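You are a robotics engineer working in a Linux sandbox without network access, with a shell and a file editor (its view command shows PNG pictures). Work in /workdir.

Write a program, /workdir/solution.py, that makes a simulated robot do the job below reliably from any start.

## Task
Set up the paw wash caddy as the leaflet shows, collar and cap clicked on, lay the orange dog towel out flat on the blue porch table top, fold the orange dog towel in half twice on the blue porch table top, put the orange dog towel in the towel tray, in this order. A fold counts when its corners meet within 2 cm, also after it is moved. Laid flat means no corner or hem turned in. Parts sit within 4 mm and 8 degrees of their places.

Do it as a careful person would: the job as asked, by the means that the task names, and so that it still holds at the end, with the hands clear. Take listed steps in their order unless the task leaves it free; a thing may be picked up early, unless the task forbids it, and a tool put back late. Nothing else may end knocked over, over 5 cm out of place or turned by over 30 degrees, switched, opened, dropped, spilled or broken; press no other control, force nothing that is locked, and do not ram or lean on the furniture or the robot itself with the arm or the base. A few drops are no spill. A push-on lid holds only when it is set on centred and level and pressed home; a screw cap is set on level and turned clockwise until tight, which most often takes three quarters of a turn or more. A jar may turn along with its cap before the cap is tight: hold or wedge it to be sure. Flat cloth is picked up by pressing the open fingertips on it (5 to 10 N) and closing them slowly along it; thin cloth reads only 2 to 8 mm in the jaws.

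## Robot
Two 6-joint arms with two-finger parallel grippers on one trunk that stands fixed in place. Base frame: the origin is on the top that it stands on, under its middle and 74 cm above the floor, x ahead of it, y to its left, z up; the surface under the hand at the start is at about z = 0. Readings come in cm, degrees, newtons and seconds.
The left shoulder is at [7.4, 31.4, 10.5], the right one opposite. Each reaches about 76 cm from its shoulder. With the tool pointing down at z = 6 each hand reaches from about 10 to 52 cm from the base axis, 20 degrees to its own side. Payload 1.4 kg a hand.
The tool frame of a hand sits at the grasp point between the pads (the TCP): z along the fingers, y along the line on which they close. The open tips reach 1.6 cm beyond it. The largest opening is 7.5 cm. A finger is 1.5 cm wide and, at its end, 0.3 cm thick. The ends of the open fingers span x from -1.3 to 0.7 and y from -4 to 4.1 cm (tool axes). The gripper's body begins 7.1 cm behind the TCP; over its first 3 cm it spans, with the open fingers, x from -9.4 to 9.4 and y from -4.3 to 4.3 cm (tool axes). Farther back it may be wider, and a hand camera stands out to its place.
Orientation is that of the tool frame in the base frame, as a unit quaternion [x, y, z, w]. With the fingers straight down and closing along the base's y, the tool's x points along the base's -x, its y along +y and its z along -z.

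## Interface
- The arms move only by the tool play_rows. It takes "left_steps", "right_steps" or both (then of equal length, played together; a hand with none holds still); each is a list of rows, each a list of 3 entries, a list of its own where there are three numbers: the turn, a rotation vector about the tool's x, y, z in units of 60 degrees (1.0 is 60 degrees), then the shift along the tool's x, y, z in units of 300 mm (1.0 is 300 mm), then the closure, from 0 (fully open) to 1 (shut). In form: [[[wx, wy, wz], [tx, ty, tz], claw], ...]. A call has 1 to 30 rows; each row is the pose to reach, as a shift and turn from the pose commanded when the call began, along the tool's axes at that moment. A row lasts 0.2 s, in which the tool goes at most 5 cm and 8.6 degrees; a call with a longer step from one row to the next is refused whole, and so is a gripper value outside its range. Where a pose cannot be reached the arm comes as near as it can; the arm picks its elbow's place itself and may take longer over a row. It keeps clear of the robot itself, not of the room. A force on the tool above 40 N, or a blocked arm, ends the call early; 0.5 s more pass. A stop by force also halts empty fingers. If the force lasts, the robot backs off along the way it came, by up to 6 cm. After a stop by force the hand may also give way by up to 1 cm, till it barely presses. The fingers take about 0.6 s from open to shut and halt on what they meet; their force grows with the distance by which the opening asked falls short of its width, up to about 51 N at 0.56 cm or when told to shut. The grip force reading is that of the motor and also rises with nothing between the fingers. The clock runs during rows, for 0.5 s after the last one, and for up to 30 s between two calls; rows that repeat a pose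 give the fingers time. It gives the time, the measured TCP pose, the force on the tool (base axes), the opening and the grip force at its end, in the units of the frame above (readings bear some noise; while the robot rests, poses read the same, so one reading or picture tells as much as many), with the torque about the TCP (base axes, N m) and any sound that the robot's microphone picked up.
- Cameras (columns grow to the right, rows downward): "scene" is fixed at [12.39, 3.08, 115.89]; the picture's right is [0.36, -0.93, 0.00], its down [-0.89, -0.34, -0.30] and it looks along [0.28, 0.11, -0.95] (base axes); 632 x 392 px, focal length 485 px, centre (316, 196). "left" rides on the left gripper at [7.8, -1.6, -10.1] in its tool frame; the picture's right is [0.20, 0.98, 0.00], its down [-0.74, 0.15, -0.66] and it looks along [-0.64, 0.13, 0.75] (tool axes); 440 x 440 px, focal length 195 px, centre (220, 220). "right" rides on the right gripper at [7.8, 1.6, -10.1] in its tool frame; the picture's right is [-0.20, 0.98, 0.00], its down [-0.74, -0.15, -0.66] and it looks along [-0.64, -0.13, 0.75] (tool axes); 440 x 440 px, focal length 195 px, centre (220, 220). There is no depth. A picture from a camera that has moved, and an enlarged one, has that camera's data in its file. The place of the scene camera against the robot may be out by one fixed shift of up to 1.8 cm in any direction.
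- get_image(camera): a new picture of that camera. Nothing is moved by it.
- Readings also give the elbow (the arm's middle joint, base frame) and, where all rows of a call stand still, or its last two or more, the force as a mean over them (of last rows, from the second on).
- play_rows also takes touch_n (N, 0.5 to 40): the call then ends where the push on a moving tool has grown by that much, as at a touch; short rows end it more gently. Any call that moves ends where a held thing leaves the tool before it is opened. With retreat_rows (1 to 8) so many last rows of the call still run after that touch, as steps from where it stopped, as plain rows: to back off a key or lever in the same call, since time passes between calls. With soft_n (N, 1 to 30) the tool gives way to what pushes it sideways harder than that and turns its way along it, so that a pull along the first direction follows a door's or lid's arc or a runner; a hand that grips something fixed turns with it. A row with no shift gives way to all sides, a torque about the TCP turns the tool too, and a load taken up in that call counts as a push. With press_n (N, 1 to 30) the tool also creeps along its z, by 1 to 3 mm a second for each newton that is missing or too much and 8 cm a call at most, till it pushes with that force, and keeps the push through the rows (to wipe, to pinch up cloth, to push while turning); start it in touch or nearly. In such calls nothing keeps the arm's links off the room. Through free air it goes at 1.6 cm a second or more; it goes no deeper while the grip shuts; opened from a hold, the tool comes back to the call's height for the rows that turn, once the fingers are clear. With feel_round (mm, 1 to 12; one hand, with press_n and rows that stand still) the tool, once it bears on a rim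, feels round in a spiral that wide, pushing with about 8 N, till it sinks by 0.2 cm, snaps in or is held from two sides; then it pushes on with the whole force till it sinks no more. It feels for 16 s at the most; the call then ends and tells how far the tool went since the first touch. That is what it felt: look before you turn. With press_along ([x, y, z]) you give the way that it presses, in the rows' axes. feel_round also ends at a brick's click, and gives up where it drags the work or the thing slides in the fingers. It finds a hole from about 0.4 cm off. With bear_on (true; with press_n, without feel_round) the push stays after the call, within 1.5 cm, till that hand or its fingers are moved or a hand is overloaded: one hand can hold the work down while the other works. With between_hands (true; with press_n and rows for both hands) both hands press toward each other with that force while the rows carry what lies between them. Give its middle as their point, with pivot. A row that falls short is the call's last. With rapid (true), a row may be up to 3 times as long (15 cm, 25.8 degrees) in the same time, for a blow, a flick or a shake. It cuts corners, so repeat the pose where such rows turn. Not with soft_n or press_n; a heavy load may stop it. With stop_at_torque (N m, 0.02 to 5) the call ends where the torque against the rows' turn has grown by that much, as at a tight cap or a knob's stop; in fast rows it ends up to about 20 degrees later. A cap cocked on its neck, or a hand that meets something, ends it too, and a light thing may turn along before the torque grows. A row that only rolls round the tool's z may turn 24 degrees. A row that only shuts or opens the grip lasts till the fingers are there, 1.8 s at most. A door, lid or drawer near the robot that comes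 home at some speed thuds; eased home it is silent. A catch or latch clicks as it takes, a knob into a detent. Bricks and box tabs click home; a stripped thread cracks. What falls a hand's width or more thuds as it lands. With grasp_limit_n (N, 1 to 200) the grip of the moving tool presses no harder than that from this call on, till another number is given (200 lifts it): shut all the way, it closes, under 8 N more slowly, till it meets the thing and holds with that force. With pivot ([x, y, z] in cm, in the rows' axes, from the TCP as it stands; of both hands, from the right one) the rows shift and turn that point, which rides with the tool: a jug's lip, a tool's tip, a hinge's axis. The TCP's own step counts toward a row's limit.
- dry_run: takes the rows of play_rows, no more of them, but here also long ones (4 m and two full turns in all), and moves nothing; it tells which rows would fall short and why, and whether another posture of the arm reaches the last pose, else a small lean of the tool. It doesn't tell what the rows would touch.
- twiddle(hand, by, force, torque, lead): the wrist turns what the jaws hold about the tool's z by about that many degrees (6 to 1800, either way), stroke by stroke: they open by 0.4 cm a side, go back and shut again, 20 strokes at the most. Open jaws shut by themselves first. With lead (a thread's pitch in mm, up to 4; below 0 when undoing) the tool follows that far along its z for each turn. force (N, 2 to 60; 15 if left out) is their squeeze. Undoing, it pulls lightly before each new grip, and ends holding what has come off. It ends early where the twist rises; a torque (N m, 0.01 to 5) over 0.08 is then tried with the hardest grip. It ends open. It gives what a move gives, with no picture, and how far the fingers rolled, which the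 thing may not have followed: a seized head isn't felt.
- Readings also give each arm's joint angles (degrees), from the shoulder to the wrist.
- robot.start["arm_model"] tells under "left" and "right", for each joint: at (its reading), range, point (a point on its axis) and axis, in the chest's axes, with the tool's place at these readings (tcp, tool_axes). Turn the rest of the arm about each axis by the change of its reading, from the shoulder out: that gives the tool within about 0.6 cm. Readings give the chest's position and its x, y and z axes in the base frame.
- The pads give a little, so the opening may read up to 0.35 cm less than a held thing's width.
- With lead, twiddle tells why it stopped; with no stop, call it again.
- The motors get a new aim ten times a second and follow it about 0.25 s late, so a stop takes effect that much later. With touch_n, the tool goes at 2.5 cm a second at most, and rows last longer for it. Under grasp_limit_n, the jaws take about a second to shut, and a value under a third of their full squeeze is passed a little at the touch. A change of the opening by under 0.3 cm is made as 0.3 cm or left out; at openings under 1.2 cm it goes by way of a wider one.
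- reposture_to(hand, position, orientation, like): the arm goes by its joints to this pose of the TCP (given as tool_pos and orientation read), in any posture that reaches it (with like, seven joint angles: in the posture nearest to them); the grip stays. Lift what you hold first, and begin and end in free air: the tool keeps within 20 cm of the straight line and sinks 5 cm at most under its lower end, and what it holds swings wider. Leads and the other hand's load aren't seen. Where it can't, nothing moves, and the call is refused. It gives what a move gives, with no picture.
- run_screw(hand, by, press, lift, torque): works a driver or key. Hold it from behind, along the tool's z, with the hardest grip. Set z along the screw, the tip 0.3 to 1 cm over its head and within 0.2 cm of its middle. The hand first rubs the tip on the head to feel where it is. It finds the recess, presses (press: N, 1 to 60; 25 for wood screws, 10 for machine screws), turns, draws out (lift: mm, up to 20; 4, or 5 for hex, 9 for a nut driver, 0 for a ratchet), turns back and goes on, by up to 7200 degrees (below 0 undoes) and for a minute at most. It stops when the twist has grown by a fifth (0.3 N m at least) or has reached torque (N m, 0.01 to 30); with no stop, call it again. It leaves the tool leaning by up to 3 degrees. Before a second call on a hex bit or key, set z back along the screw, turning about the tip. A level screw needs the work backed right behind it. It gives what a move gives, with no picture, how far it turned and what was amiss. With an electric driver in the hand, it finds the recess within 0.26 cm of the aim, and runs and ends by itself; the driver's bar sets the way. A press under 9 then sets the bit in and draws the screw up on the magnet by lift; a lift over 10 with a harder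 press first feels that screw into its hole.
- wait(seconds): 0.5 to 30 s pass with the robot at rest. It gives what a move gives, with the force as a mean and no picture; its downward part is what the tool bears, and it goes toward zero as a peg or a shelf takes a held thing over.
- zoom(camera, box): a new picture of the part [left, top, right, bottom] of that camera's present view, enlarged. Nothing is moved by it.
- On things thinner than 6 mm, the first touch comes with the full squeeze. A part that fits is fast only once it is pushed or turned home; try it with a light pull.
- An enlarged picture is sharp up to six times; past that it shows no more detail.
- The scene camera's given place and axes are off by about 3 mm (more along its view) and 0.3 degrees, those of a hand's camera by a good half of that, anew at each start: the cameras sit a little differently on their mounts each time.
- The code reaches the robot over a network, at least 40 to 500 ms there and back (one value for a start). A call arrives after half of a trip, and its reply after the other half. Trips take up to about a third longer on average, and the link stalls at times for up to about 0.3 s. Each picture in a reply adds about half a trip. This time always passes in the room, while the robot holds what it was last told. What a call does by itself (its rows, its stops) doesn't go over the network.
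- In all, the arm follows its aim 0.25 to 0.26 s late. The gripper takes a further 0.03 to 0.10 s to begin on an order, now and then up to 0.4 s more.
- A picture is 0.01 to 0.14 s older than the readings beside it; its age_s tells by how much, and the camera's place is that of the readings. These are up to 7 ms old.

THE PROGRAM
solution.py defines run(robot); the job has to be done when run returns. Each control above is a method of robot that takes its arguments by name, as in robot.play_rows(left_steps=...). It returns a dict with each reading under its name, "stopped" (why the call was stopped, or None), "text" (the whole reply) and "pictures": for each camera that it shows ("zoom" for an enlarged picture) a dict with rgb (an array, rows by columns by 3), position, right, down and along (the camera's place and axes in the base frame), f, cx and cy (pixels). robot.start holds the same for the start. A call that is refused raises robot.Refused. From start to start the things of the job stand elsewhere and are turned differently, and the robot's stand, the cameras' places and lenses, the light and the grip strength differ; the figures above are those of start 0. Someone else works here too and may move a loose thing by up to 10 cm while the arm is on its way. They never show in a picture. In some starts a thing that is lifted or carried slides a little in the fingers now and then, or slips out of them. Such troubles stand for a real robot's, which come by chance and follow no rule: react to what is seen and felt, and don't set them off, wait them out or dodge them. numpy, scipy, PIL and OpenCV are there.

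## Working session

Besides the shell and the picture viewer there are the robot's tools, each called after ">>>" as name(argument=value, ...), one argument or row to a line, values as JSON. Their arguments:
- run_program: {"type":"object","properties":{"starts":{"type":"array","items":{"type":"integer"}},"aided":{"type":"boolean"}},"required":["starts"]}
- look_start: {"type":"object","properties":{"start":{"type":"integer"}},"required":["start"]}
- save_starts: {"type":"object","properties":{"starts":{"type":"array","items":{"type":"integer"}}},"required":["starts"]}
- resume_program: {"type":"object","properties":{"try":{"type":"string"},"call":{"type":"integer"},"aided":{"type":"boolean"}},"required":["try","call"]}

Start 0 reads:
time: 0.0
left_tool_pos: [22.12, 50.74, 12.98]
left_orientation: [-0.007, 1.0, 0.001, -0.007]
left_contact_force: [-0.7, 0.4, -0.4]
left_moment: [0.01, -0.01, -0.01]
left_opening: 7.5
left_gripper_force: 0.1
left_joint angles: [-45.0, 4.8, 0.0, 98.6, 77.1, 90.6, -44.3]
left_elbow: [8.99, 32.99, 36.81]
right_tool_pos: [39.82, -29.48, 12.8]
right_orientation: [0.001, 1.0, 0.004, -0.009]
right_contact_force: [-0.2, -0.1, 0.3]
right_moment: [-0.02, 0.02, 0.0]
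right_opening: 7.5
right_gripper_force: 0.1
right_joint angles: [0.5, 25.9, 0.0, 72.2, 82.9, 89.4, 0.7]
right_elbow: [19.49, -29.92, 34.29]
chest position: [-0.02, 0.01, 10.49]
chest axes: [[1.0, 0.0, 0.0], [0.0, 1.0, 0.0], [0.0, 0.0, 1.0]]
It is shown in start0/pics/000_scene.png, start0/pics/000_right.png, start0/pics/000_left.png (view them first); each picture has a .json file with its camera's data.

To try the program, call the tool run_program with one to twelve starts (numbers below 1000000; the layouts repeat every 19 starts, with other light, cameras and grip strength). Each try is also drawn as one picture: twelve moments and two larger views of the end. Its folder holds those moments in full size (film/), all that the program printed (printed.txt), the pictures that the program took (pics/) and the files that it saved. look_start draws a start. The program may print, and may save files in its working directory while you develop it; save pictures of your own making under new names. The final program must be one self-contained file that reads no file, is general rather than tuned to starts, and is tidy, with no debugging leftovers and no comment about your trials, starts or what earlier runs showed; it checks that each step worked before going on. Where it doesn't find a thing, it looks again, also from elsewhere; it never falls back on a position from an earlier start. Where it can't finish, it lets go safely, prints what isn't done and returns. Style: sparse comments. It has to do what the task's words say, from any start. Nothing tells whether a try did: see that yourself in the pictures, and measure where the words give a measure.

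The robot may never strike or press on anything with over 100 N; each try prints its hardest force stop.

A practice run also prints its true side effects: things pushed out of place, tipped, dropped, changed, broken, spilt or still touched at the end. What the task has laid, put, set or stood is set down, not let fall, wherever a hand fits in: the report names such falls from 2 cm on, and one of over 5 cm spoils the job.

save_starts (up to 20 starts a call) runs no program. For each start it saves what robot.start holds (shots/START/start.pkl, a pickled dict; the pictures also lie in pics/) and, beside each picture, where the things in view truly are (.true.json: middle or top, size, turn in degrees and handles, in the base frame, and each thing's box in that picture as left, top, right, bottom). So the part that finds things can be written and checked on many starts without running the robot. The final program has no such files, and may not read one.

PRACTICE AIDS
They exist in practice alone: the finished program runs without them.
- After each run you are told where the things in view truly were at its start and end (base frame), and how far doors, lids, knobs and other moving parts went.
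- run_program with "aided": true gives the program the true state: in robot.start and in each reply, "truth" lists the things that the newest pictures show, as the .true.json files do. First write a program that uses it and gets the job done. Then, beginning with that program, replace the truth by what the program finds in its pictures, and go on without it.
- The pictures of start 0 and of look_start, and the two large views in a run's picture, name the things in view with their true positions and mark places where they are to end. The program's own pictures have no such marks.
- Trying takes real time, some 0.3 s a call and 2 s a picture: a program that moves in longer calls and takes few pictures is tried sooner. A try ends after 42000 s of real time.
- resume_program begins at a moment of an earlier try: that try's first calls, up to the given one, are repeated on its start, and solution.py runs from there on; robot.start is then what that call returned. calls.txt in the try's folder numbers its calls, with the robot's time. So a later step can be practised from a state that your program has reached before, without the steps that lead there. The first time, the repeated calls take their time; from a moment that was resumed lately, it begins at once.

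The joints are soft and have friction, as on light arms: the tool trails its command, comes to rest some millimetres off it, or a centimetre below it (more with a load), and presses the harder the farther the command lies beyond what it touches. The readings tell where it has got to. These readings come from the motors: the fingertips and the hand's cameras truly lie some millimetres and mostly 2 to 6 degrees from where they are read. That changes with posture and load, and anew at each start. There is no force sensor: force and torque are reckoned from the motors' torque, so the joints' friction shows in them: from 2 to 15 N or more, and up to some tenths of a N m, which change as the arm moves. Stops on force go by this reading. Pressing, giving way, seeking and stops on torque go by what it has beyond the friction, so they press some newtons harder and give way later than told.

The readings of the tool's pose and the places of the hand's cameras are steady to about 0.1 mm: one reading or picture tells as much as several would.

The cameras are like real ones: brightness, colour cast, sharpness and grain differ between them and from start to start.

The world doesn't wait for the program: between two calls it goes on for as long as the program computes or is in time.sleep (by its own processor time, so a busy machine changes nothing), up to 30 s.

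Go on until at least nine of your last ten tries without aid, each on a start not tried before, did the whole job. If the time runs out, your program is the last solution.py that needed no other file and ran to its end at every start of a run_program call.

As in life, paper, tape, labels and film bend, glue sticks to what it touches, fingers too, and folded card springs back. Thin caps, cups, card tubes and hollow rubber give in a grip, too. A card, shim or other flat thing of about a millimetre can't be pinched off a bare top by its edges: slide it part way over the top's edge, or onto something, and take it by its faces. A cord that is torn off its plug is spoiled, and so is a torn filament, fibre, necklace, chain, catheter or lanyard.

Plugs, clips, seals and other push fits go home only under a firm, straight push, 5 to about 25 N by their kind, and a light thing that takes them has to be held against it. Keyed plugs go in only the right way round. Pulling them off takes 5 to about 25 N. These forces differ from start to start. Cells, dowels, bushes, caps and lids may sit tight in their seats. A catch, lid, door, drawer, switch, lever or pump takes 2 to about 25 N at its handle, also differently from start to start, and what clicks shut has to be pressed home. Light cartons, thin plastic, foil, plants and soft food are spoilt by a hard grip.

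```bash
cd /workdir && ls -laR . | head -50 && cat start0/pics/*.json && nproc && free -g && python3 --version
```

```text
.:
total 16
drwxr-xr-x  4 agent agent 4096 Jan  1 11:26 .
drwxr-xr-x 22 root  root  4096 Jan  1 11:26 ..
drwxr-xr-x  2 agent agent 4096 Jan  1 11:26 pics
drwxr-xr-x  3 agent agent 4096 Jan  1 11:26 start0

./pics:
total 8
drwxr-xr-x 2 agent agent 4096 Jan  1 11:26 .
drwxr-xr-x 4 agent agent 4096 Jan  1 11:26 ..

./start0:
total 12
drwxr-xr-x 3 agent agent 4096 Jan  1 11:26 .
drwxr-xr-x 4 agent agent 4096 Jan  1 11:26 ..
drwxr-xr-x 2 agent agent 4096 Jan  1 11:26 pics

./start0/pics:
total 924
drwxr-xr-x 2 agent agent   4096 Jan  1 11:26 .
drwxr-xr-x 3 agent agent   4096 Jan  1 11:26 ..
-rw-r--r-- 1 agent agent    194 Jan  1  1970 000_left.json
-rw-r--r-- 1 agent agent 270589 Jan  1  1970 000_left.png
-rw-r--r-- 1 agent agent    197 Jan  1  1970 000_right.json
-rw-r--r-- 1 agent agent 299755 Jan  1  1970 000_right.png
-rw-r--r-- 1 agent agent    194 Jan  1  1970 000_scene.json
-rw-r--r-- 1 agent agent 347785 Jan  1  1970 000_scene.png
{"position": [14.48, 49.1, 23.22], "right": [-0.2153, 0.9765, 0.0033], "down": [0.7455, 0.1622, 0.6466], "along": [0.6308, 0.1417, -0.7629], "f": 195.4, "cx": 220.0, "cy": 220.0, "age_s": 0.045}{"position": [32.35, -27.95, 23.07], "right": [0.2061, 0.9785, 0.0057], "down": [0.7492, -0.1616, 0.6425], "along": [0.6296, -0.1282, -0.7663], "f": 195.4, "cx": 220.0, "cy": 220.0, "age_s": 0.027}{"position": [12.39, 3.08, 115.89], "right": [0.3586, -0.9335, 0.0], "down": [-0.8903, -0.342, -0.3008], "along": [0.2808, 0.1079, -0.9537], "f": 485.2, "cx": 316.0, "cy": 196.0, "age_s": 0.033}2
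               total        used        free      shared  buff/cache   available
Mem:               3           0           3           0           0           3
Swap:              0           0           0
Python 3.13.15
```

View /workdir/start0/pics/000_scene.png

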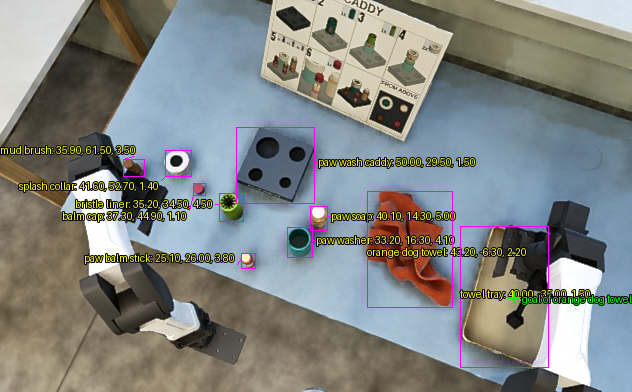

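View /workdir/start0/pics/000_right.png

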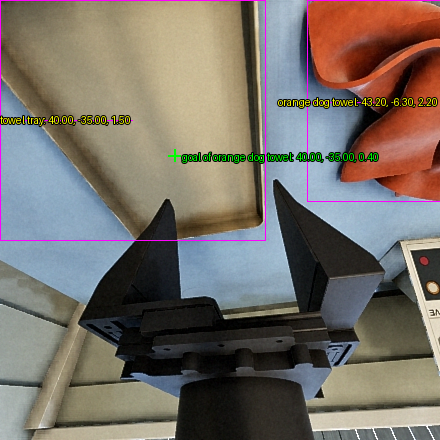

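View /workdir/start0/pics/000_left.png

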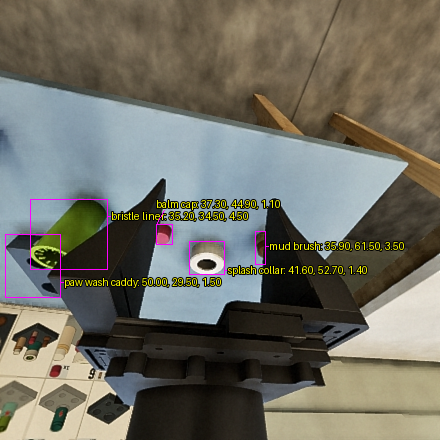

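>>> save_starts(
  starts=[0,1,2,3,4,5,6,7,8,9,10,11,12,13,14,15,16,17,18],
)

```text
shots/0: start.pkl, pics/000_scene.true.json, pics/000_right.true.json, pics/000_left.true.json
shots/1: start.pkl, pics/000_scene.true.json, pics/000_right.true.json, pics/000_left.true.json
shots/2: start.pkl, pics/000_scene.true.json, pics/000_right.true.json, pics/000_left.true.json
shots/3: start.pkl, pics/000_scene.true.json, pics/000_right.true.json, pics/000_left.true.json
shots/4: start.pkl, pics/000_scene.true.json, pics/000_right.true.json, pics/000_left.true.json
shots/5: start.pkl, pics/000_scene.true.json, pics/000_right.true.json, pics/000_left.true.json
shots/6: start.pkl, pics/000_scene.true.json, pics/000_right.true.json, pics/000_left.true.json
shots/7: start.pkl, pics/000_scene.true.json, pics/000_right.true.json, pics/000_left.true.json
shots/8: start.pkl, pics/000_scene.true.json, pics/000_right.true.json, pics/000_left.true.json
shots/9: start.pkl, pics/000_scene.true.json, pics/000_right.true.json, pics/000_left.true.json
shots/10: start.pkl, pics/000_scene.true.json, pics/000_right.true.json, pics/000_left.true.json
shots/11: start.pkl, pics/000_scene.true.json, pics/000_right.true.json, pics/000_left.true.json
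shots/12: start.pkl, pics/000_scene.true.json, pics/000_right.true.json, pics/000_left.true.json
shots/13: start.pkl, pics/000_scene.true.json, pics/000_right.true.json, pics/000_left.true.json
shots/14: start.pkl, pics/000_scene.true.json, pics/000_right.true.json, pics/000_left.true.json
shots/15: start.pkl, pics/000_scene.true.json, pics/000_right.true.json, pics/000_left.true.json
shots/16: start.pkl, pics/000_scene.true.json, pics/000_right.true.json, pics/000_left.true.json
shots/17: start.pkl, pics/000_scene.true.json, pics/000_right.true.json, pics/000_left.true.json
shots/18: start.pkl, pics/000_scene.true.json, pics/000_right.true.json, pics/000_left.true.json
```

```bash
cd /workdir && ls -R shots | head -40; pip list 2>/dev/null; which gcc g++ cc
```

```text
shots:
0
1
10
11
12
13
14
15
16
17
18
2
3
4
5
6
7
8
9

shots/0:
pics
start.pkl

shots/0/pics:
000_left.json
000_left.png
000_left.true.json
000_right.json
000_right.png
000_right.true.json
000_scene.json
000_scene.png
000_scene.true.json

shots/1:
pics
start.pkl
which: no gcc in (/usr/local/sbin:/usr/local/bin:/usr/sbin:/usr/bin:/sbin:/bin)
which: no g++ in (/usr/local/sbin:/usr/local/bin:/usr/sbin:/usr/bin:/sbin:/bin)
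which: no cc in (/usr/local/sbin:/usr/local/bin:/usr/sbin:/usr/bin:/sbin:/bin)
```

```bash
cd /workdir && cat shots/0/pics/000_scene.true.json; echo; python3 -c "
import pickle
d=pickle.load(open('shots/0/start.pkl','rb'))
for k,v in d.items():
    if k=='pictures':
        for c,p in v.items(): print(c,{kk:(vv.shape if kk=='rgb' else vv) for kk,vv in p.items()})
    else: print(k,':',v)
"; python3 -c "
import numpy, scipy, PIL, cv2
print(numpy.__version__, scipy.__version__, PIL.__version__, cv2.__version__)
"; python3 -c "import matplotlib; print(matplotlib.__version__)"; python3 -c "import sklearn"; python3 -c "import skimage"; python3 -c "import torch"
```

```text
{"time_s": 0.0, "things": [{"name": "paw washer", "centre": [33.2, 16.3, 4.1], "size": [5.6, 5.6, 8.2], "yaw": -171.0, "tilt": 0, "foot_top_z": [0.0, 8.2], "box": [287, 227, 312, 257]}, {"name": "paw soap", "centre": [40.1, 14.3, 5.0], "size": [3.8, 3.8, 10.0], "yaw": -91.0, "tilt": 0, "foot_top_z": [0.0, 10.0], "box": [310, 206, 327, 230]}, {"name": "paw balm stick", "centre": [25.1, 26.0, 3.8], "size": [2.6, 2.6, 7.5], "yaw": -87.0, "tilt": 0, "foot_top_z": [0.0, 7.5], "box": [241, 253, 255, 268]}, {"name": "mud brush", "centre": [35.9, 61.5, 3.5], "size": [3.2, 3.2, 7.0], "yaw": -83.0, "tilt": 0, "foot_top_z": [0.0, 7.0], "box": [123, 159, 144, 176]}, {"name": "bristle liner", "centre": [35.2, 34.5, 4.5], "size": [4.4, 4.4, 8.9], "yaw": 108.0, "tilt": 0, "foot_top_z": [0.0, 8.9], "box": [219, 193, 243, 221]}, {"name": "splash collar", "centre": [41.6, 52.7, 1.4], "size": [6.0, 5.8, 2.7], "yaw": 80.0, "tilt": 0, "foot_top_z": [0.0, 2.7], "box": [165, 150, 191, 176]}, {"name": "balm cap", "centre": [37.3, 44.9, 1.1], "size": [2.6, 2.6, 2.1], "yaw": -124.0, "tilt": 0, "foot_top_z": [0.0, 2.1], "box": [193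, 183, 205, 195]}, {"name": "orange dog towel", "centre": [43.2, -6.3, 2.2], "corners": [[32.2, -20.8, 0.3], [55.0, -4.7, 0.3], [51.8, 2.5, 3.3], [35.9, 0.1, 0.5]], "top_z": 6.3, "own_corners": [[46.9, -9.4, 0.3], [55.0, -4.7, 0.3], [47.7, -6.1, 3.4], [32.2, -20.8, 0.3]], "lies_open": 0.28, "box": [367, 191, 452, 307]}, {"name": "blue porch table top", "top": [57.5, 0.0, 0.0], "size": [148.0, 73.0], "yaw": -180.0}, {"name": "tray", "top": [40.0, -35.0, 0.4], "size": [19.4, 27.4], "yaw": -90.0}, {"name": "towel tray", "centre": [40.0, -35.0, 1.5], "size": [20.0, 28.0, 3.0], "yaw": -90.0, "tilt": 0, "foot_top_z": [0.0, 3.0], "box": [460, 226, 548, 367]}, {"name": "paw wash caddy", "centre": [50.0, 29.5, 1.5], "size": [15.0, 15.0, 3.0], "yaw": -90.0, "tilt": 0, "foot_top_z": [0.0, 3.0], "box": [236, 127, 314, 203]}]}
stopped : None
text : time: 0.0
left_tool_pos: [22.12, 50.74, 12.98]
left_orientation: [-0.007, 1.0, 0.001, -0.007]
left_contact_force: [-0.7, 0.4, -0.4]
left_moment: [0.01, -0.01, -0.01]
left_opening: 7.5
left_gripper_force: 0.1
left_joint angles: [-45.0, 4.8, 0.0, 98.6, 77.1, 90.6, -44.3]
left_elbow: [8.99, 32.99, 36.81]
right_tool_pos: [39.82, -29.48, 12.8]
right_orientation: [0.001, 1.0, 0.004, -0.009]
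right_contact_force: [-0.2, -0.1, 0.3]
right_moment: [-0.02, 0.02, 0.0]
right_opening: 7.5
right_gripper_force: 0.1
right_joint angles: [0.5, 25.9, 0.0, 72.2, 82.9, 89.4, 0.7]
right_elbow: [19.49, -29.92, 34.29]
chest position: [-0.02, 0.01, 10.49]
chest axes: [[1.0, 0.0, 0.0], [0.0, 1.0, 0.0], [0.0, 0.0, 1.0]]
time : 0.0
left_tool_pos : [22.12, 50.74, 12.98]
left_orientation : [-0.007, 1.0, 0.001, -0.007]
left_contact_force : [-0.7, 0.4, -0.4]
left_moment : [0.01, -0.01, -0.01]
left_opening : 7.5
left_gripper_force : 0.1
left_joint angles : [-45.0, 4.8, 0.0, 98.6, 77.1, 90.6, -44.3]
left_elbow : [8.99, 32.99, 36.81]
right_tool_pos : [39.82, -29.48, 12.8]
right_orientation : [0.001, 1.0, 0.004, -0.009]
right_contact_force : [-0.2, -0.1, 0.3]
right_moment : [-0.02, 0.02, 0.0]
right_opening : 7.5
right_gripper_force : 0.1
right_joint angles : [0.5, 25.9, 0.0, 72.2, 82.9, 89.4, 0.7]
right_elbow : [19.49, -29.92, 34.29]
chest position : [-0.02, 0.01, 10.49]
chest axes : [[1.0, 0.0, 0.0], [0.0, 1.0, 0.0], [0.0, 0.0, 1.0]]
scene {'position': array([ 12.39,   3.08, 115.89]), 'right': array([ 0.3586, -0.9335,  0.    ]), 'down': array([-0.8903, -0.342 , -0.3008]), 'along': array([ 0.2808,  0.1079, -0.9537]), 'f': 485.2, 'cx': 316.0, 'cy': 196.0, 'age_s': 0.033, 'rgb': (392, 632, 3)}
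right {'position': array([ 32.35, -27.95,  23.07]), 'right': array([0.2061, 0.9785, 0.0057]), 'down': array([ 0.7492, -0.1616,  0.6425]), 'along': array([ 0.6296, -0.1282, -0.7663]), 'f': 195.4, 'cx': 220.0, 'cy': 220.0, 'age_s': 0.027, 'rgb': (440, 440, 3)}
left {'position': array([14.48, 49.1 , 23.22]), 'right': array([-0.2153,  0.9765,  0.0033]), 'down': array([0.7455, 0.1622, 0.6466]), 'along': array([ 0.6308,  0.1417, -0.7629]), 'f': 195.4, 'cx': 220.0, 'cy': 220.0, 'age_s': 0.045, 'rgb': (440, 440, 3)}
arm_model : {'left': {'at': [-45.05, 4.81, 0.0, 98.65, 77.06, 90.6, -44.29], 'range': [[-148.0, 173.0], [-88.0, 118.0], [0.0, 0.0], [2.0, 175.0], [-88.0, 88.0], [2.0, 178.0], [-118.0, 118.0]], 'point': [[6.0, 30.0, -4.09], [7.41, 31.41, 0.0], [7.41, 31.41, 0.0], [8.98, 32.98, 26.31], [26.8, 50.83, 26.44], [29.54, 53.58, 19.01], [26.7, 50.79, 15.51]], 'axis': [[0.0, 0.0, -1.0], [-0.7077, 0.7065, 0.0], [0.0, 0.0, 0.0], [-0.7077, 0.7065, 0.0], [-0.7077, 0.7065, 0.0], [0.7065, 0.7077, -0.0092], [0.0139, -0.0009, 0.9999]], 'slides': [False, False, False, False, False, False, False], 'tcp': [22.12, 50.74, 2.47], 'tool_axes': [[-0.9998, -0.0132, 0.0139], [-0.0132, 0.9999, 0.0011], [-0.0139, 0.0009, -0.9999]]}, 'right': {'at': [0.51, 25.9, 0.0, 72.16, 82.92, 89.44, 0.65], 'range': [[-148.0, 173.0], [-88.0, 118.0], [0.0, 0.0], [2.0, 175.0], [-88.0, 88.0], [2.0, 178.0], [-118.0, 118.0]], 'point': [[6.0, -30.0, -4.09], [8.0, -29.98, 0.0], [8.0, -29.98, 0.0], [19.53, -29.88, 23.75], [44.63, -29.66, 26.26], [48.45, -29.62, 18.79], [44.44, -29.63, 15.33]], 'axis': [[0.0, 0.0, 1.0], [-0.0089, 1.0, 0.0], [0.0, 0.0, 0.0], [-0.0089, 1.0, 0.0], [-0.0089, 1.0, 0.0], [-0.9998, -0.0089, 0.0171], [-0.0171, 0.0096, -0.9998]], 'slides': [False, False, False, False, False, False, False], 'tcp':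 [39.82, -29.49, 2.31], 'tool_axes': [[-0.9999, 0.0025, 0.0172], [0.0027, 1.0, 0.0096], [-0.0171, 0.0096, -0.9998]]}}
2.3.5 1.16.1 12.3.0 4.12.0Traceback (most recent call last):
  File "<string>", line 1, in <module>
    import matplotlib; print(matplotlib.__version__)
    ^^^^^^^^^^^^^^^^^
ModuleNotFoundError: No module named 'matplotlib'
Traceback (most recent call last):
  File "<string>", line 1, in <module>
    import sklearn
ModuleNotFoundError: No module named 'sklearn'
Traceback (most recent call last):
  File "<string>", line 1, in <module>
    import skimage
ModuleNotFoundError: No module named 'skimage'
Traceback (most recent call last):
  File "<string>", line 1, in <module>
    import torch
ModuleNotFoundError: No module named 'torch'
```

```bash
cd /workdir && mkdir -p tools v && cat > tools/mont.py <<'E'
import sys, numpy as np
from PIL import Image, ImageDraw
def mont(files, out, cols=3, scale=1.0, labels=None):
    ims=[Image.open(f).convert('RGB') if isinstance(f,str) else Image.fromarray(f) for f in files]
    ims=[i.resize((int(i.width*scale),int(i.height*scale)),Image.LANCZOS) for i in ims]
    w=max(i.width for i in ims);h=max(i.height for i in ims)
    rows=(len(ims)+cols-1)//cols
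    M=Image.new('RGB',(w*cols,h*rows))
    for k,i in enumerate(ims):
        M.paste(i,((k%cols)*w,(k//cols)*h))
        t=labels[k] if labels else (files[k][-40:] if isinstance(files[k],str) else str(k))
        ImageDraw.Draw(M).text(((k%cols)*w+3,(k//cols)*h+3),t,fill=(255,255,0),stroke_width=1,stroke_fill=(0,0,0))
    M.save(out)
if __name__=='__main__':
    mont(sys.argv[4:],sys.argv[1],int(sys.argv[2]),float(sys.argv[3]))
E
python3 tools/mont.py v/a.png 3 1 shots/{0,1,2,3,4,5,6,7,8}/pics/000_scene.png
python3 tools/mont.py v/b.png 3 1 shots/{9,10,11,12,13,14,15,16,17,18}/pics/000_scene.png
python3 - <<'E'
import json
for s in range(19):
    d=json.load(open(f'shots/{s}/pics/000_scene.true.json'))
    c=json.load(open(f'shots/{s}/pics/000_scene.json'))
    print(s,c['position'],c['f'],c['along'])
    for t in d['things']:
        print('   ',t['name'],t.get('centre',t.get('top')),t.get('size'),t.get('yaw'),t.get('own_corners',''),t.get('lies_open',''))
E
```

```text
0 [12.39, 3.08, 115.89] 485.2 [0.2808, 0.1079, -0.9537]
    paw washer [33.2, 16.3, 4.1] [5.6, 5.6, 8.2] -171.0  
    paw soap [40.1, 14.3, 5.0] [3.8, 3.8, 10.0] -91.0  
    paw balm stick [25.1, 26.0, 3.8] [2.6, 2.6, 7.5] -87.0  
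    mud brush [35.9, 61.5, 3.5] [3.2, 3.2, 7.0] -83.0  
    bristle liner [35.2, 34.5, 4.5] [4.4, 4.4, 8.9] 108.0  
    splash collar [41.6, 52.7, 1.4] [6.0, 5.8, 2.7] 80.0  
    balm cap [37.3, 44.9, 1.1] [2.6, 2.6, 2.1] -124.0  
    orange dog towel [43.2, -6.3, 2.2] None None [[46.9, -9.4, 0.3], [55.0, -4.7, 0.3], [47.7, -6.1, 3.4], [32.2, -20.8, 0.3]] 0.28
    blue porch table top [57.5, 0.0, 0.0] [148.0, 73.0] -180.0  
    tray [40.0, -35.0, 0.4] [19.4, 27.4] -90.0  
    towel tray [40.0, -35.0, 1.5] [20.0, 28.0, 3.0] -90.0  
    paw wash caddy [50.0, 29.5, 1.5] [15.0, 15.0, 3.0] -90.0  
1 [16.9, 17.65, 112.39] 482.5 [0.1967, -0.0688, -0.978]
    paw washer [35.4, 25.7, 4.1] [5.6, 5.6, 8.2] -41.0  
    paw soap [37.3, 17.8, 5.0] [3.8, 3.8, 10.0] -82.0  
    paw balm stick [24.9, 28.3, 3.8] [2.6, 2.6, 7.5] 156.0  
    mud brush [42.4, 42.4, 3.5] [3.2, 3.2, 7.0] 105.0  
    bristle liner [32.1, 35.5, 4.5] [4.4, 4.4, 8.9] -106.0  
    splash collar [28.6, 49.1, 1.4] [6.0, 5.8, 2.7] -148.0  
    balm cap [42.7, 52.8, 1.1] [2.6, 2.6, 2.1] -133.0  
    orange dog towel [42.1, -5.3, 2.3] None None [[46.0, -7.9, 0.3], [51.5, 2.0, 0.3], [47.5, -4.9, 6.5], [37.0, -19.8, 0.5]] 0.25
    blue porch table top [57.5, 0.0, 0.0] [148.0, 73.0] -180.0  
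    tray [40.0, -35.0, 0.4] [19.4, 27.4] -90.0  
    towel tray [40.0, -35.0, 1.5] [20.0, 28.0, 3.0] -90.0  
    paw wash caddy [50.0, 29.5, 1.5] [15.0, 15.0, 3.0] -90.0  
2 [8.69, 11.57, 113.61] 416.5 [0.2459, 0.0013, -0.9693]
    paw washer [25.9, 12.1, 4.1] [5.6, 5.6, 8.2] 2.0  
    paw soap [31.5, 32.7, 5.0] [3.8, 3.8, 10.0] 131.0  
    paw balm stick [37.3, 16.5, 3.8] [2.6, 2.6, 7.5] 30.0  
    mud brush [45.9, 17.1, 3.5] [3.2, 3.2, 7.0] 145.0  
    bristle liner [24.3, 31.6, 4.5] [4.4, 4.4, 8.9] 85.0  
    splash collar [53.5, 45.2, 1.4] [6.0, 5.8, 2.7] 125.0  
    balm cap [40.5, 58.3, 1.1] [2.6, 2.6, 2.1] -74.0  
    orange dog towel [39.3, -4.0, 2.3] None None [[42.2, -6.6, 0.4], [51.3, -1.4, 0.3], [44.8, -5.9, 2.0], [25.8, -17.2, 1.2]] 0.27
    blue porch table top [57.5, 0.0, 0.0] [148.0, 73.0] -180.0  
    tray [40.0, -35.0, 0.4] [19.4, 27.4] -90.0  
    towel tray [40.0, -35.0, 1.5] [20.0, 28.0, 3.0] -90.0  
    paw wash caddy [50.0, 29.5, 1.5] [15.0, 15.0, 3.0] -90.0  
3 [1.29, -47.08, 89.13] 351.6 [0.3057, 0.4756, -0.8248]
    paw washer [35.2, 34.6, 4.1] [5.6, 5.6, 8.2] 52.0  
    paw soap [30.8, 25.4, 5.0] [3.8, 3.8, 10.0] -177.0  
    paw balm stick [34.9, 18.6, 3.8] [2.6, 2.6, 7.5] -42.0  
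    mud brush [26.9, 38.0, 3.5] [3.2, 3.2, 7.0] 85.0  
    bristle liner [37.3, 10.0, 4.5] [4.4, 4.4, 8.9] -123.0  
    splash collar [43.3, 43.8, 1.4] [6.0, 5.8, 2.7] 8.0  
    balm cap [27.6, 30.7, 1.1] [2.6, 2.6, 2.1] -114.0  
    orange dog towel [45.0, -1.4, 2.2] None None [[47.9, -4.6, 0.3], [57.4, 1.2, 0.3], [49.7, -1.9, 4.3], [31.8, -15.3, 1.2]] 0.28
    blue porch table top [57.5, 0.0, 0.0] [148.0, 73.0] -180.0  
    tray [40.0, -35.0, 0.4] [19.4, 27.4] -90.0  
    towel tray [40.0, -35.0, 1.5] [20.0, 28.0, 3.0] -90.0  
    paw wash caddy [50.0, 29.5, 1.5] [15.0, 15.0, 3.0] -90.0  
    leaflet [74.1, 29.0, 13.3] [42.0, 19.3, 26.5] -87.0  
4 [-7.24, -72.27, 114.69] 502.7 [0.2808, 0.5306, -0.7997]
    paw washer [32.0, 25.2, 4.1] [5.6, 5.6, 8.2] -89.0  
    paw soap [32.0, 7.6, 5.0] [3.8, 3.8, 10.0] -179.0  
    paw balm stick [43.2, 9.4, 3.8] [2.6, 2.6, 7.5] -41.0  
    mud brush [32.2, 38.1, 3.5] [3.2, 3.2, 7.0] -168.0  
    bristle liner [34.8, 32.0, 4.5] [4.4, 4.4, 8.9] 176.0  
    splash collar [45.3, 48.6, 1.4] [6.0, 5.8, 2.7] -81.0  
    balm cap [38.2, 41.3, 1.1] [2.6, 2.6, 2.1] 52.0  
    orange dog towel [47.0, 2.2, 2.3] None None [[51.4, -0.2, 0.3], [57.6, 9.7, 0.3], [50.7, 2.9, 4.2], [37.4, -12.6, 2.9]] 0.27
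    blue porch table top [57.5, 0.0, 0.0] [148.0, 73.0] -180.0  
    tray [40.0, -35.0, 0.4] [19.4, 27.4] -90.0  
    towel tray [40.0, -35.0, 1.5] [20.0, 28.0, 3.0] -90.0  
    paw wash caddy [50.0, 29.5, 1.5] [15.0, 15.0, 3.0] -90.0  
    leaflet [72.4, 21.9, 13.3] [42.0, 19.3, 26.5] -89.0  
5 [1.29, -31.21, 142.79] 537.9 [0.1658, 0.2079, -0.964]
    paw washer [45.1, 16.4, 4.1] [5.6, 5.6, 8.2] 170.0  
    paw soap [25.8, 9.4, 5.0] [3.8, 3.8, 10.0] -90.0  
    paw balm stick [34.1, 25.6, 3.8] [2.6, 2.6, 7.5] -173.0  
    mud brush [22.5, 56.5, 3.5] [3.2, 3.2, 7.0] 172.0  
    bristle liner [36.5, 13.9, 4.5] [4.4, 4.4, 8.9] 174.0  
    splash collar [41.2, 45.6, 1.4] [6.0, 5.8, 2.7] -108.0  
    balm cap [27.9, 33.3, 1.1] [2.6, 2.6, 2.1] 99.0  
    orange dog towel [41.3, 0.7, 2.2] None None [[44.5, -2.1, 0.6], [53.6, 2.4, 0.3], [45.4, -0.1, 3.0], [29.4, -13.2, 1.2]] 0.28
    blue porch table top [52.5, 0.0, 0.0] [148.0, 73.0] -180.0  
    tray [35.0, -35.0, 0.4] [19.4, 27.4] -90.0  
    paw wash caddy [45.0, 29.5, 1.5] [15.0, 15.0, 3.0] -90.0  
    towel tray [35.0, -35.0, 1.5] [20.0, 28.0, 3.0] -90.0  
    leaflet [69.8, 22.8, 13.3] [42.0, 19.3, 26.5] -75.0  
6 [18.57, 14.33, 115.37] 525.7 [0.168, -0.1033, -0.9804]
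    paw washer [28.8, 6.8, 4.1] [5.6, 5.6, 8.2] 82.0  
    paw soap [32.3, 22.9, 5.0] [3.8, 3.8, 10.0] -176.0  
    paw balm stick [28.1, 36.0, 3.8] [2.6, 2.6, 7.5] -41.0  
    mud brush [37.9, 56.8, 3.5] [3.2, 3.2, 7.0] 138.0  
    bristle liner [44.8, 17.1, 4.5] [4.4, 4.4, 8.9] 93.0  
    splash collar [31.0, 44.6, 1.4] [6.0, 5.8, 2.7] -93.0  
    balm cap [44.1, 45.2, 1.1] [2.6, 2.6, 2.1] 156.0  
    orange dog towel [43.7, -0.2, 2.2] None None [[48.7, -1.5, 0.3], [53.8, 6.9, 0.3], [49.3, 1.4, 2.0], [39.4, -17.4, 0.4]] 0.28
    blue porch table top [57.5, 0.0, 0.0] [148.0, 73.0] -180.0  
    tray [40.0, -35.0, 0.4] [19.4, 27.4] -90.0  
    towel tray [40.0, -35.0, 1.5] [20.0, 28.0, 3.0] -90.0  
    paw wash caddy [50.0, 29.5, 1.5] [15.0, 15.0, 3.0] -90.0  
7 [21.29, 18.72, 111.04] 421.2 [0.1164, -0.1632, -0.9797]
    paw washer [37.5, 13.5, 4.1] [5.6, 5.6, 8.2] -61.0  
    paw soap [29.3, 29.3, 5.0] [3.8, 3.8, 10.0] -107.0  
    paw balm stick [23.2, 35.7, 3.8] [2.6, 2.6, 7.5] -153.0  
    mud brush [51.0, 46.2, 3.5] [3.2, 3.2, 7.0] 173.0  
    bristle liner [29.8, 17.1, 4.5] [4.4, 4.4, 8.9] -91.0  
    splash collar [29.0, 43.2, 1.4] [6.0, 5.8, 2.7] 119.0  
    balm cap [36.3, 27.1, 1.1] [2.6, 2.6, 2.1] 67.0  
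    orange dog towel [39.3, 2.3, 2.3] None None [[41.1, -0.6, 0.3], [51.2, 4.8, 0.3], [43.4, 2.4, 4.2], [28.6, -11.6, 1.8]] 0.26
    blue porch table top [57.5, 0.0, 0.0] [148.0, 73.0] -180.0  
    tray [40.0, -35.0, 0.4] [19.4, 27.4] -90.0  
    towel tray [40.0, -35.0, 1.5] [20.0, 28.0, 3.0] -90.0  
    paw wash caddy [50.0, 29.5, 1.5] [15.0, 15.0, 3.0] -90.0  
8 [23.09, 39.51, 106.54] 476.3 [0.1637, -0.2361, -0.9578]
    paw washer [29.6, 36.6, 4.1] [5.6, 5.6, 8.2] 116.0  
    paw soap [26.7, 13.5, 5.0] [3.8, 3.8, 10.0] -80.0  
    paw balm stick [53.1, 17.7, 3.8] [2.6, 2.6, 7.5] 39.0  
    mud brush [54.9, 43.9, 3.5] [3.2, 3.2, 7.0] 88.0  
    bristle liner [32.2, 25.1, 4.5] [4.4, 4.4, 8.9] 146.0  
    splash collar [46.8, 47.0, 1.4] [6.0, 5.8, 2.7] -30.0  
    balm cap [34.8, 51.2, 1.1] [2.6, 2.6, 2.1] 0.0  
    orange dog towel [40.7, -4.8, 2.3] None None [[45.6, -6.3, 0.3], [50.5, 3.1, 0.3], [45.6, -3.2, 4.6], [35.5, -21.3, 1.9]] 0.26
    blue porch table top [57.5, 0.0, 0.0] [148.0, 73.0] -180.0  
    tray [40.0, -35.0, 0.4] [19.4, 27.4] -90.0  
    towel tray [40.0, -35.0, 1.5] [20.0, 28.0, 3.0] -90.0  
    paw wash caddy [50.0, 29.5, 1.5] [15.0, 15.0, 3.0] -90.0  
9 [15.58, 19.82, 113.09] 457.0 [0.1841, -0.0822, -0.9795]
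    paw washer [26.9, 17.6, 4.1] [5.6, 5.6, 8.2] 14.0  
    paw soap [30.8, 28.3, 5.0] [3.8, 3.8, 10.0] -26.0  
    paw balm stick [27.2, 35.5, 3.8] [2.6, 2.6, 7.5] -86.0  
    mud brush [35.9, 49.8, 3.5] [3.2, 3.2, 7.0] 65.0  
    bristle liner [33.9, 37.1, 4.5] [4.4, 4.4, 8.9] 29.0  
    splash collar [41.3, 14.7, 1.4] [6.0, 5.8, 2.7] -109.0  
    balm cap [36.0, 55.3, 1.1] [2.6, 2.6, 2.1] 32.0  
    orange dog towel [45.0, -5.2, 2.2] None None [[49.2, -7.7, 0.3], [55.3, 0.5, 0.3], [50.0, -4.5, 4.6], [37.1, -21.6, 1.5]] 0.28
    blue porch table top [57.5, 0.0, 0.0] [148.0, 73.0] -180.0  
    tray [40.0, -35.0, 0.4] [19.4, 27.4] -90.0  
    towel tray [40.0, -35.0, 1.5] [20.0, 28.0, 3.0] -90.0  
    paw wash caddy [50.0, 29.5, 1.5] [15.0, 15.0, 3.0] -90.0  
10 [-9.16, 97.46, 97.62] 538.5 [0.4273, -0.6197, -0.6583]
    paw washer [32.6, 27.6, 4.1] [5.6, 5.6, 8.2] -110.0  
    paw soap [30.5, 18.6, 5.0] [3.8, 3.8, 10.0] -151.0  
    paw balm stick [43.9, 9.7, 3.8] [2.6, 2.6, 7.5] 4.0  
    mud brush [23.3, 20.6, 3.5] [3.2, 3.2, 7.0] 19.0  
    bristle liner [31.7, 37.0, 4.5] [4.4, 4.4, 8.9] 178.0  
    splash collar [43.8, 45.5, 1.4] [6.0, 5.8, 2.7] -131.0  
    balm cap [28.9, 42.9, 1.1] [2.6, 2.6, 2.1] -38.0  
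    orange dog towel [46.2, 2.2, 2.3] None None [[49.8, 0.7, 0.3], [54.5, 10.8, 0.3], [49.2, 4.8, 5.5], [42.4, -12.4, 0.3]] 0.25
    blue porch table top [57.5, 0.0, 0.0] [148.0, 73.0] -180.0  
    tray [40.0, -35.0, 0.4] [19.4, 27.4] -90.0  
    towel tray [40.0, -35.0, 1.5] [20.0, 28.0, 3.0] -90.0  
    paw wash caddy [50.0, 29.5, 1.5] [15.0, 15.0, 3.0] -90.0  
    leaflet [74.1, 32.7, 13.3] [42.0, 19.3, 26.5] -99.0  
11 [11.1, 2.27, 112.77] 445.7 [0.2858, 0.0699, -0.9557]
    paw washer [41.4, 15.8, 4.1] [5.6, 5.6, 8.2] -104.0  
    paw soap [28.0, 37.0, 5.0] [3.8, 3.8, 10.0] -48.0  
    paw balm stick [30.8, 8.4, 3.8] [2.6, 2.6, 7.5] -162.0  
    mud brush [30.3, 44.5, 3.5] [3.2, 3.2, 7.0] 147.0  
    bristle liner [24.3, 27.3, 4.5] [4.4, 4.4, 8.9] -81.0  
    splash collar [50.2, 50.4, 1.4] [6.0, 5.8, 2.7] -28.0  
    balm cap [26.8, 19.2, 1.1] [2.6, 2.6, 2.1] 136.0  
    orange dog towel [48.2, -3.1, 2.2] None None [[52.0, -6.0, 0.3], [58.7, 4.5, 0.3], [52.3, -2.2, 3.8], [43.6, -17.4, 0.3]] 0.27
    blue porch table top [57.5, 0.0, 0.0] [148.0, 73.0] -180.0  
    tray [40.0, -35.0, 0.4] [19.4, 27.4] -90.0  
    towel tray [40.0, -35.0, 1.5] [20.0, 28.0, 3.0] -90.0  
    paw wash caddy [50.0, 29.5, 1.5] [15.0, 15.0, 3.0] -90.0  
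12 [11.74, -21.1, 107.85] 361.3 [0.1592, 0.2298, -0.9601]
    paw washer [32.3, 5.9, 4.1] [5.6, 5.6, 8.2] 176.0  
    paw soap [25.3, 29.3, 5.0] [3.8, 3.8, 10.0] 2.0  
    paw balm stick [34.9, 15.8, 3.8] [2.6, 2.6, 7.5] -2.0  
    mud brush [31.0, 33.1, 3.5] [3.2, 3.2, 7.0] 152.0  
    bristle liner [37.9, 29.0, 4.5] [4.4, 4.4, 8.9] -98.0  
    splash collar [44.6, 49.1, 1.4] [6.0, 5.8, 2.7] -167.0  
    balm cap [35.0, 52.1, 1.1] [2.6, 2.6, 2.1] 51.0  
    orange dog towel [42.3, -0.8, 2.2] None None [[48.3, -0.3, 0.3], [51.7, 8.2, 0.3], [46.1, 0.0, 6.0], [32.0, -15.2, 2.3]] 0.26
    blue porch table top [57.5, 0.0, 0.0] [148.0, 73.0] -180.0  
    tray [40.0, -35.0, 0.4] [19.4, 27.4] -90.0  
    towel tray [40.0, -35.0, 1.5] [20.0, 28.0, 3.0] -90.0  
    paw wash caddy [50.0, 29.5, 1.5] [15.0, 15.0, 3.0] -90.0  
13 [24.26, -29.07, 108.62] 336.7 [0.0759, 0.2791, -0.9572]
    paw washer [35.0, 18.2, 4.1] [5.6, 5.6, 8.2] -166.0  
    paw soap [34.2, 9.9, 5.0] [3.8, 3.8, 10.0] 145.0  
    paw balm stick [25.1, 20.5, 3.8] [2.6, 2.6, 7.5] -127.0  
    mud brush [39.0, 36.3, 3.5] [3.2, 3.2, 7.0] 163.0  
    bristle liner [32.5, 31.2, 4.5] [4.4, 4.4, 8.9] 99.0  
    splash collar [31.5, 44.2, 1.4] [6.0, 5.8, 2.7] -4.0  
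    balm cap [32.3, 52.9, 1.1] [2.6, 2.6, 2.1] -130.0  
    orange dog towel [40.1, -4.9, 2.1] None None [[45.3, -5.2, 0.3], [49.5, 2.1, 0.3], [46.1, -5.8, 2.7], [35.3, -22.7, 0.3]] 0.29
    blue porch table top [57.5, 0.0, 0.0] [148.0, 73.0] -180.0  
    tray [40.0, -35.0, 0.4] [19.4, 27.4] -90.0  
    towel tray [40.0, -35.0, 1.5] [20.0, 28.0, 3.0] -90.0  
    paw wash caddy [50.0, 29.5, 1.5] [15.0, 15.0, 3.0] -90.0  
14 [17.54, 11.82, 111.55] 459.3 [0.1756, -0.0462, -0.9834]
    paw washer [35.6, 12.6, 4.1] [5.6, 5.6, 8.2] 131.0  
    paw soap [24.9, 20.2, 5.0] [3.8, 3.8, 10.0] 24.0  
    paw balm stick [31.7, 34.7, 3.8] [2.6, 2.6, 7.5] 56.0  
    mud brush [27.9, 42.5, 3.5] [3.2, 3.2, 7.0] 9.0  
    bristle liner [31.2, 25.2, 4.5] [4.4, 4.4, 8.9] -180.0  
    splash collar [38.6, 48.0, 1.4] [6.0, 5.8, 2.7] 14.0  
    balm cap [36.8, 21.0, 1.1] [2.6, 2.6, 2.1] -3.0  
    orange dog towel [40.8, -1.5, 2.4] None None [[45.6, -3.1, 0.3], [50.4, 7.3, 0.3], [44.4, 0.3, 6.7], [34.9, -17.8, 2.0]] 0.24
    blue porch table top [57.5, 0.0, 0.0] [148.0, 73.0] -180.0  
    tray [40.0, -35.0, 0.4] [19.4, 27.4] -90.0  
    towel tray [40.0, -35.0, 1.5] [20.0, 28.0, 3.0] -90.0  
    paw wash caddy [50.0, 29.5, 1.5] [15.0, 15.0, 3.0] -90.0  
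15 [6.65, -6.69, 109.02] 437.0 [0.3116, 0.0983, -0.9451]
    paw washer [45.7, 15.4, 4.1] [5.6, 5.6, 8.2] -65.0  
    paw soap [27.4, 25.9, 5.0] [3.8, 3.8, 10.0] -28.0  
    paw balm stick [31.8, 35.3, 3.8] [2.6, 2.6, 7.5] -84.0  
    mud brush [36.7, 50.0, 3.5] [3.2, 3.2, 7.0] -19.0  
    bristle liner [37.2, 35.2, 4.5] [4.4, 4.4, 8.9] -96.0  
    splash collar [27.7, 50.8, 1.4] [6.0, 5.8, 2.7] 16.0  
    balm cap [33.3, 18.8, 1.1] [2.6, 2.6, 2.1] 70.0  
    orange dog towel [45.4, -6.2, 2.0] None None [[48.1, -9.2, 0.3], [58.0, -3.4, 0.3], [50.1, -19.7, 0.3], [29.3, -14.8, 0.5]] 0.38
    blue porch table top [57.5, 0.0, 0.0] [148.0, 73.0] -180.0  
    tray [40.0, -35.0, 0.4] [19.4, 27.4] -90.0  
    towel tray [40.0, -35.0, 1.5] [20.0, 28.0, 3.0] -90.0  
    paw wash caddy [50.0, 29.5, 1.5] [15.0, 15.0, 3.0] -90.0  
16 [15.97, 24.77, 111.28] 462.6 [0.2208, -0.0949, -0.9707]
    paw washer [30.3, 20.0, 4.1] [5.6, 5.6, 8.2] 67.0  
    paw soap [27.6, 36.8, 5.0] [3.8, 3.8, 10.0] -40.0  
    paw balm stick [37.8, 28.5, 3.8] [2.6, 2.6, 7.5] -23.0  
    mud brush [31.1, 53.1, 3.5] [3.2, 3.2, 7.0] -59.0  
    bristle liner [37.7, 34.7, 4.5] [4.4, 4.4, 8.9] -111.0  
    splash collar [45.2, 48.1, 1.4] [6.0, 5.8, 2.7] -128.0  
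    balm cap [27.7, 43.5, 1.1] [2.6, 2.6, 2.1] -32.0  
    orange dog towel [36.2, -3.3, 2.3] None None [[39.1, -7.5, 0.3], [49.7, -2.4, 0.3], [40.7, -5.4, 5.9], [19.2, -12.7, 0.3]] 0.27
    blue porch table top [57.5, 0.0, 0.0] [148.0, 73.0] -180.0  
    tray [40.0, -35.0, 0.4] [19.4, 27.4] -90.0  
    towel tray [40.0, -35.0, 1.5] [20.0, 28.0, 3.0] -90.0  
    paw wash caddy [50.0, 29.5, 1.5] [15.0, 15.0, 3.0] -90.0  
17 [11.34, 11.42, 110.19] 448.6 [0.2377, -0.0242, -0.971]
    paw washer [47.3, 14.7, 4.1] [5.6, 5.6, 8.2] -106.0  
    paw soap [22.6, 24.4, 5.0] [3.8, 3.8, 10.0] -88.0  
    paw balm stick [27.7, 11.1, 3.8] [2.6, 2.6, 7.5] -162.0  
    mud brush [29.0, 33.8, 3.5] [3.2, 3.2, 7.0] -119.0  
    bristle liner [30.5, 26.0, 4.5] [4.4, 4.4, 8.9] 25.0  
    splash collar [36.8, 48.6, 1.4] [6.0, 5.8, 2.7] -166.0  
    balm cap [37.5, 13.2, 1.1] [2.6, 2.6, 2.1] -142.0  
    orange dog towel [40.9, -4.5, 2.3] None None [[44.7, -7.5, 0.3], [53.1, 0.5, 0.3], [43.8, -4.0, 6.4], [29.0, -17.9, 0.8]] 0.24
    blue porch table top [57.5, 0.0, 0.0] [148.0, 73.0] -180.0  
    tray [40.0, -35.0, 0.4] [19.4, 27.4] -90.0  
    towel tray [40.0, -35.0, 1.5] [20.0, 28.0, 3.0] -90.0  
    paw wash caddy [50.0, 29.5, 1.5] [15.0, 15.0, 3.0] -90.0  
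    leaflet [79.7, 24.8, 13.3] [42.0, 19.3, 26.5] -100.0  
18 [18.74, 12.6, 112.56] 447.4 [0.1898, -0.043, -0.9809]
    paw washer [35.3, 30.5, 4.1] [5.6, 5.6, 8.2] 83.0  
    paw soap [47.7, 14.7, 5.0] [3.8, 3.8, 10.0] 70.0  
    paw balm stick [26.7, 29.4, 3.8] [2.6, 2.6, 7.5] -65.0  
    mud brush [46.9, 46.0, 3.5] [3.2, 3.2, 7.0] 24.0  
    bristle liner [29.7, 8.1, 4.5] [4.4, 4.4, 8.9] -111.0  
    splash collar [33.4, 39.4, 1.4] [6.0, 5.8, 2.7] 160.0  
    balm cap [25.5, 42.9, 1.1] [2.6, 2.6, 2.1] -122.0  
    orange dog towel [45.2, -5.7, 2.3] None None [[49.9, -9.0, 0.3], [58.1, -1.7, 0.3], [49.7, -7.5, 5.8], [30.0, -17.0, 0.5]] 0.26
    blue porch table top [57.5, 0.0, 0.0] [148.0, 73.0] -180.0  
    tray [40.0, -35.0, 0.4] [19.4, 27.4] -90.0  
    towel tray [40.0, -35.0, 1.5] [20.0, 28.0, 3.0] -90.0  
    paw wash caddy [50.0, 29.5, 1.5] [15.0, 15.0, 3.0] -90.0  
```

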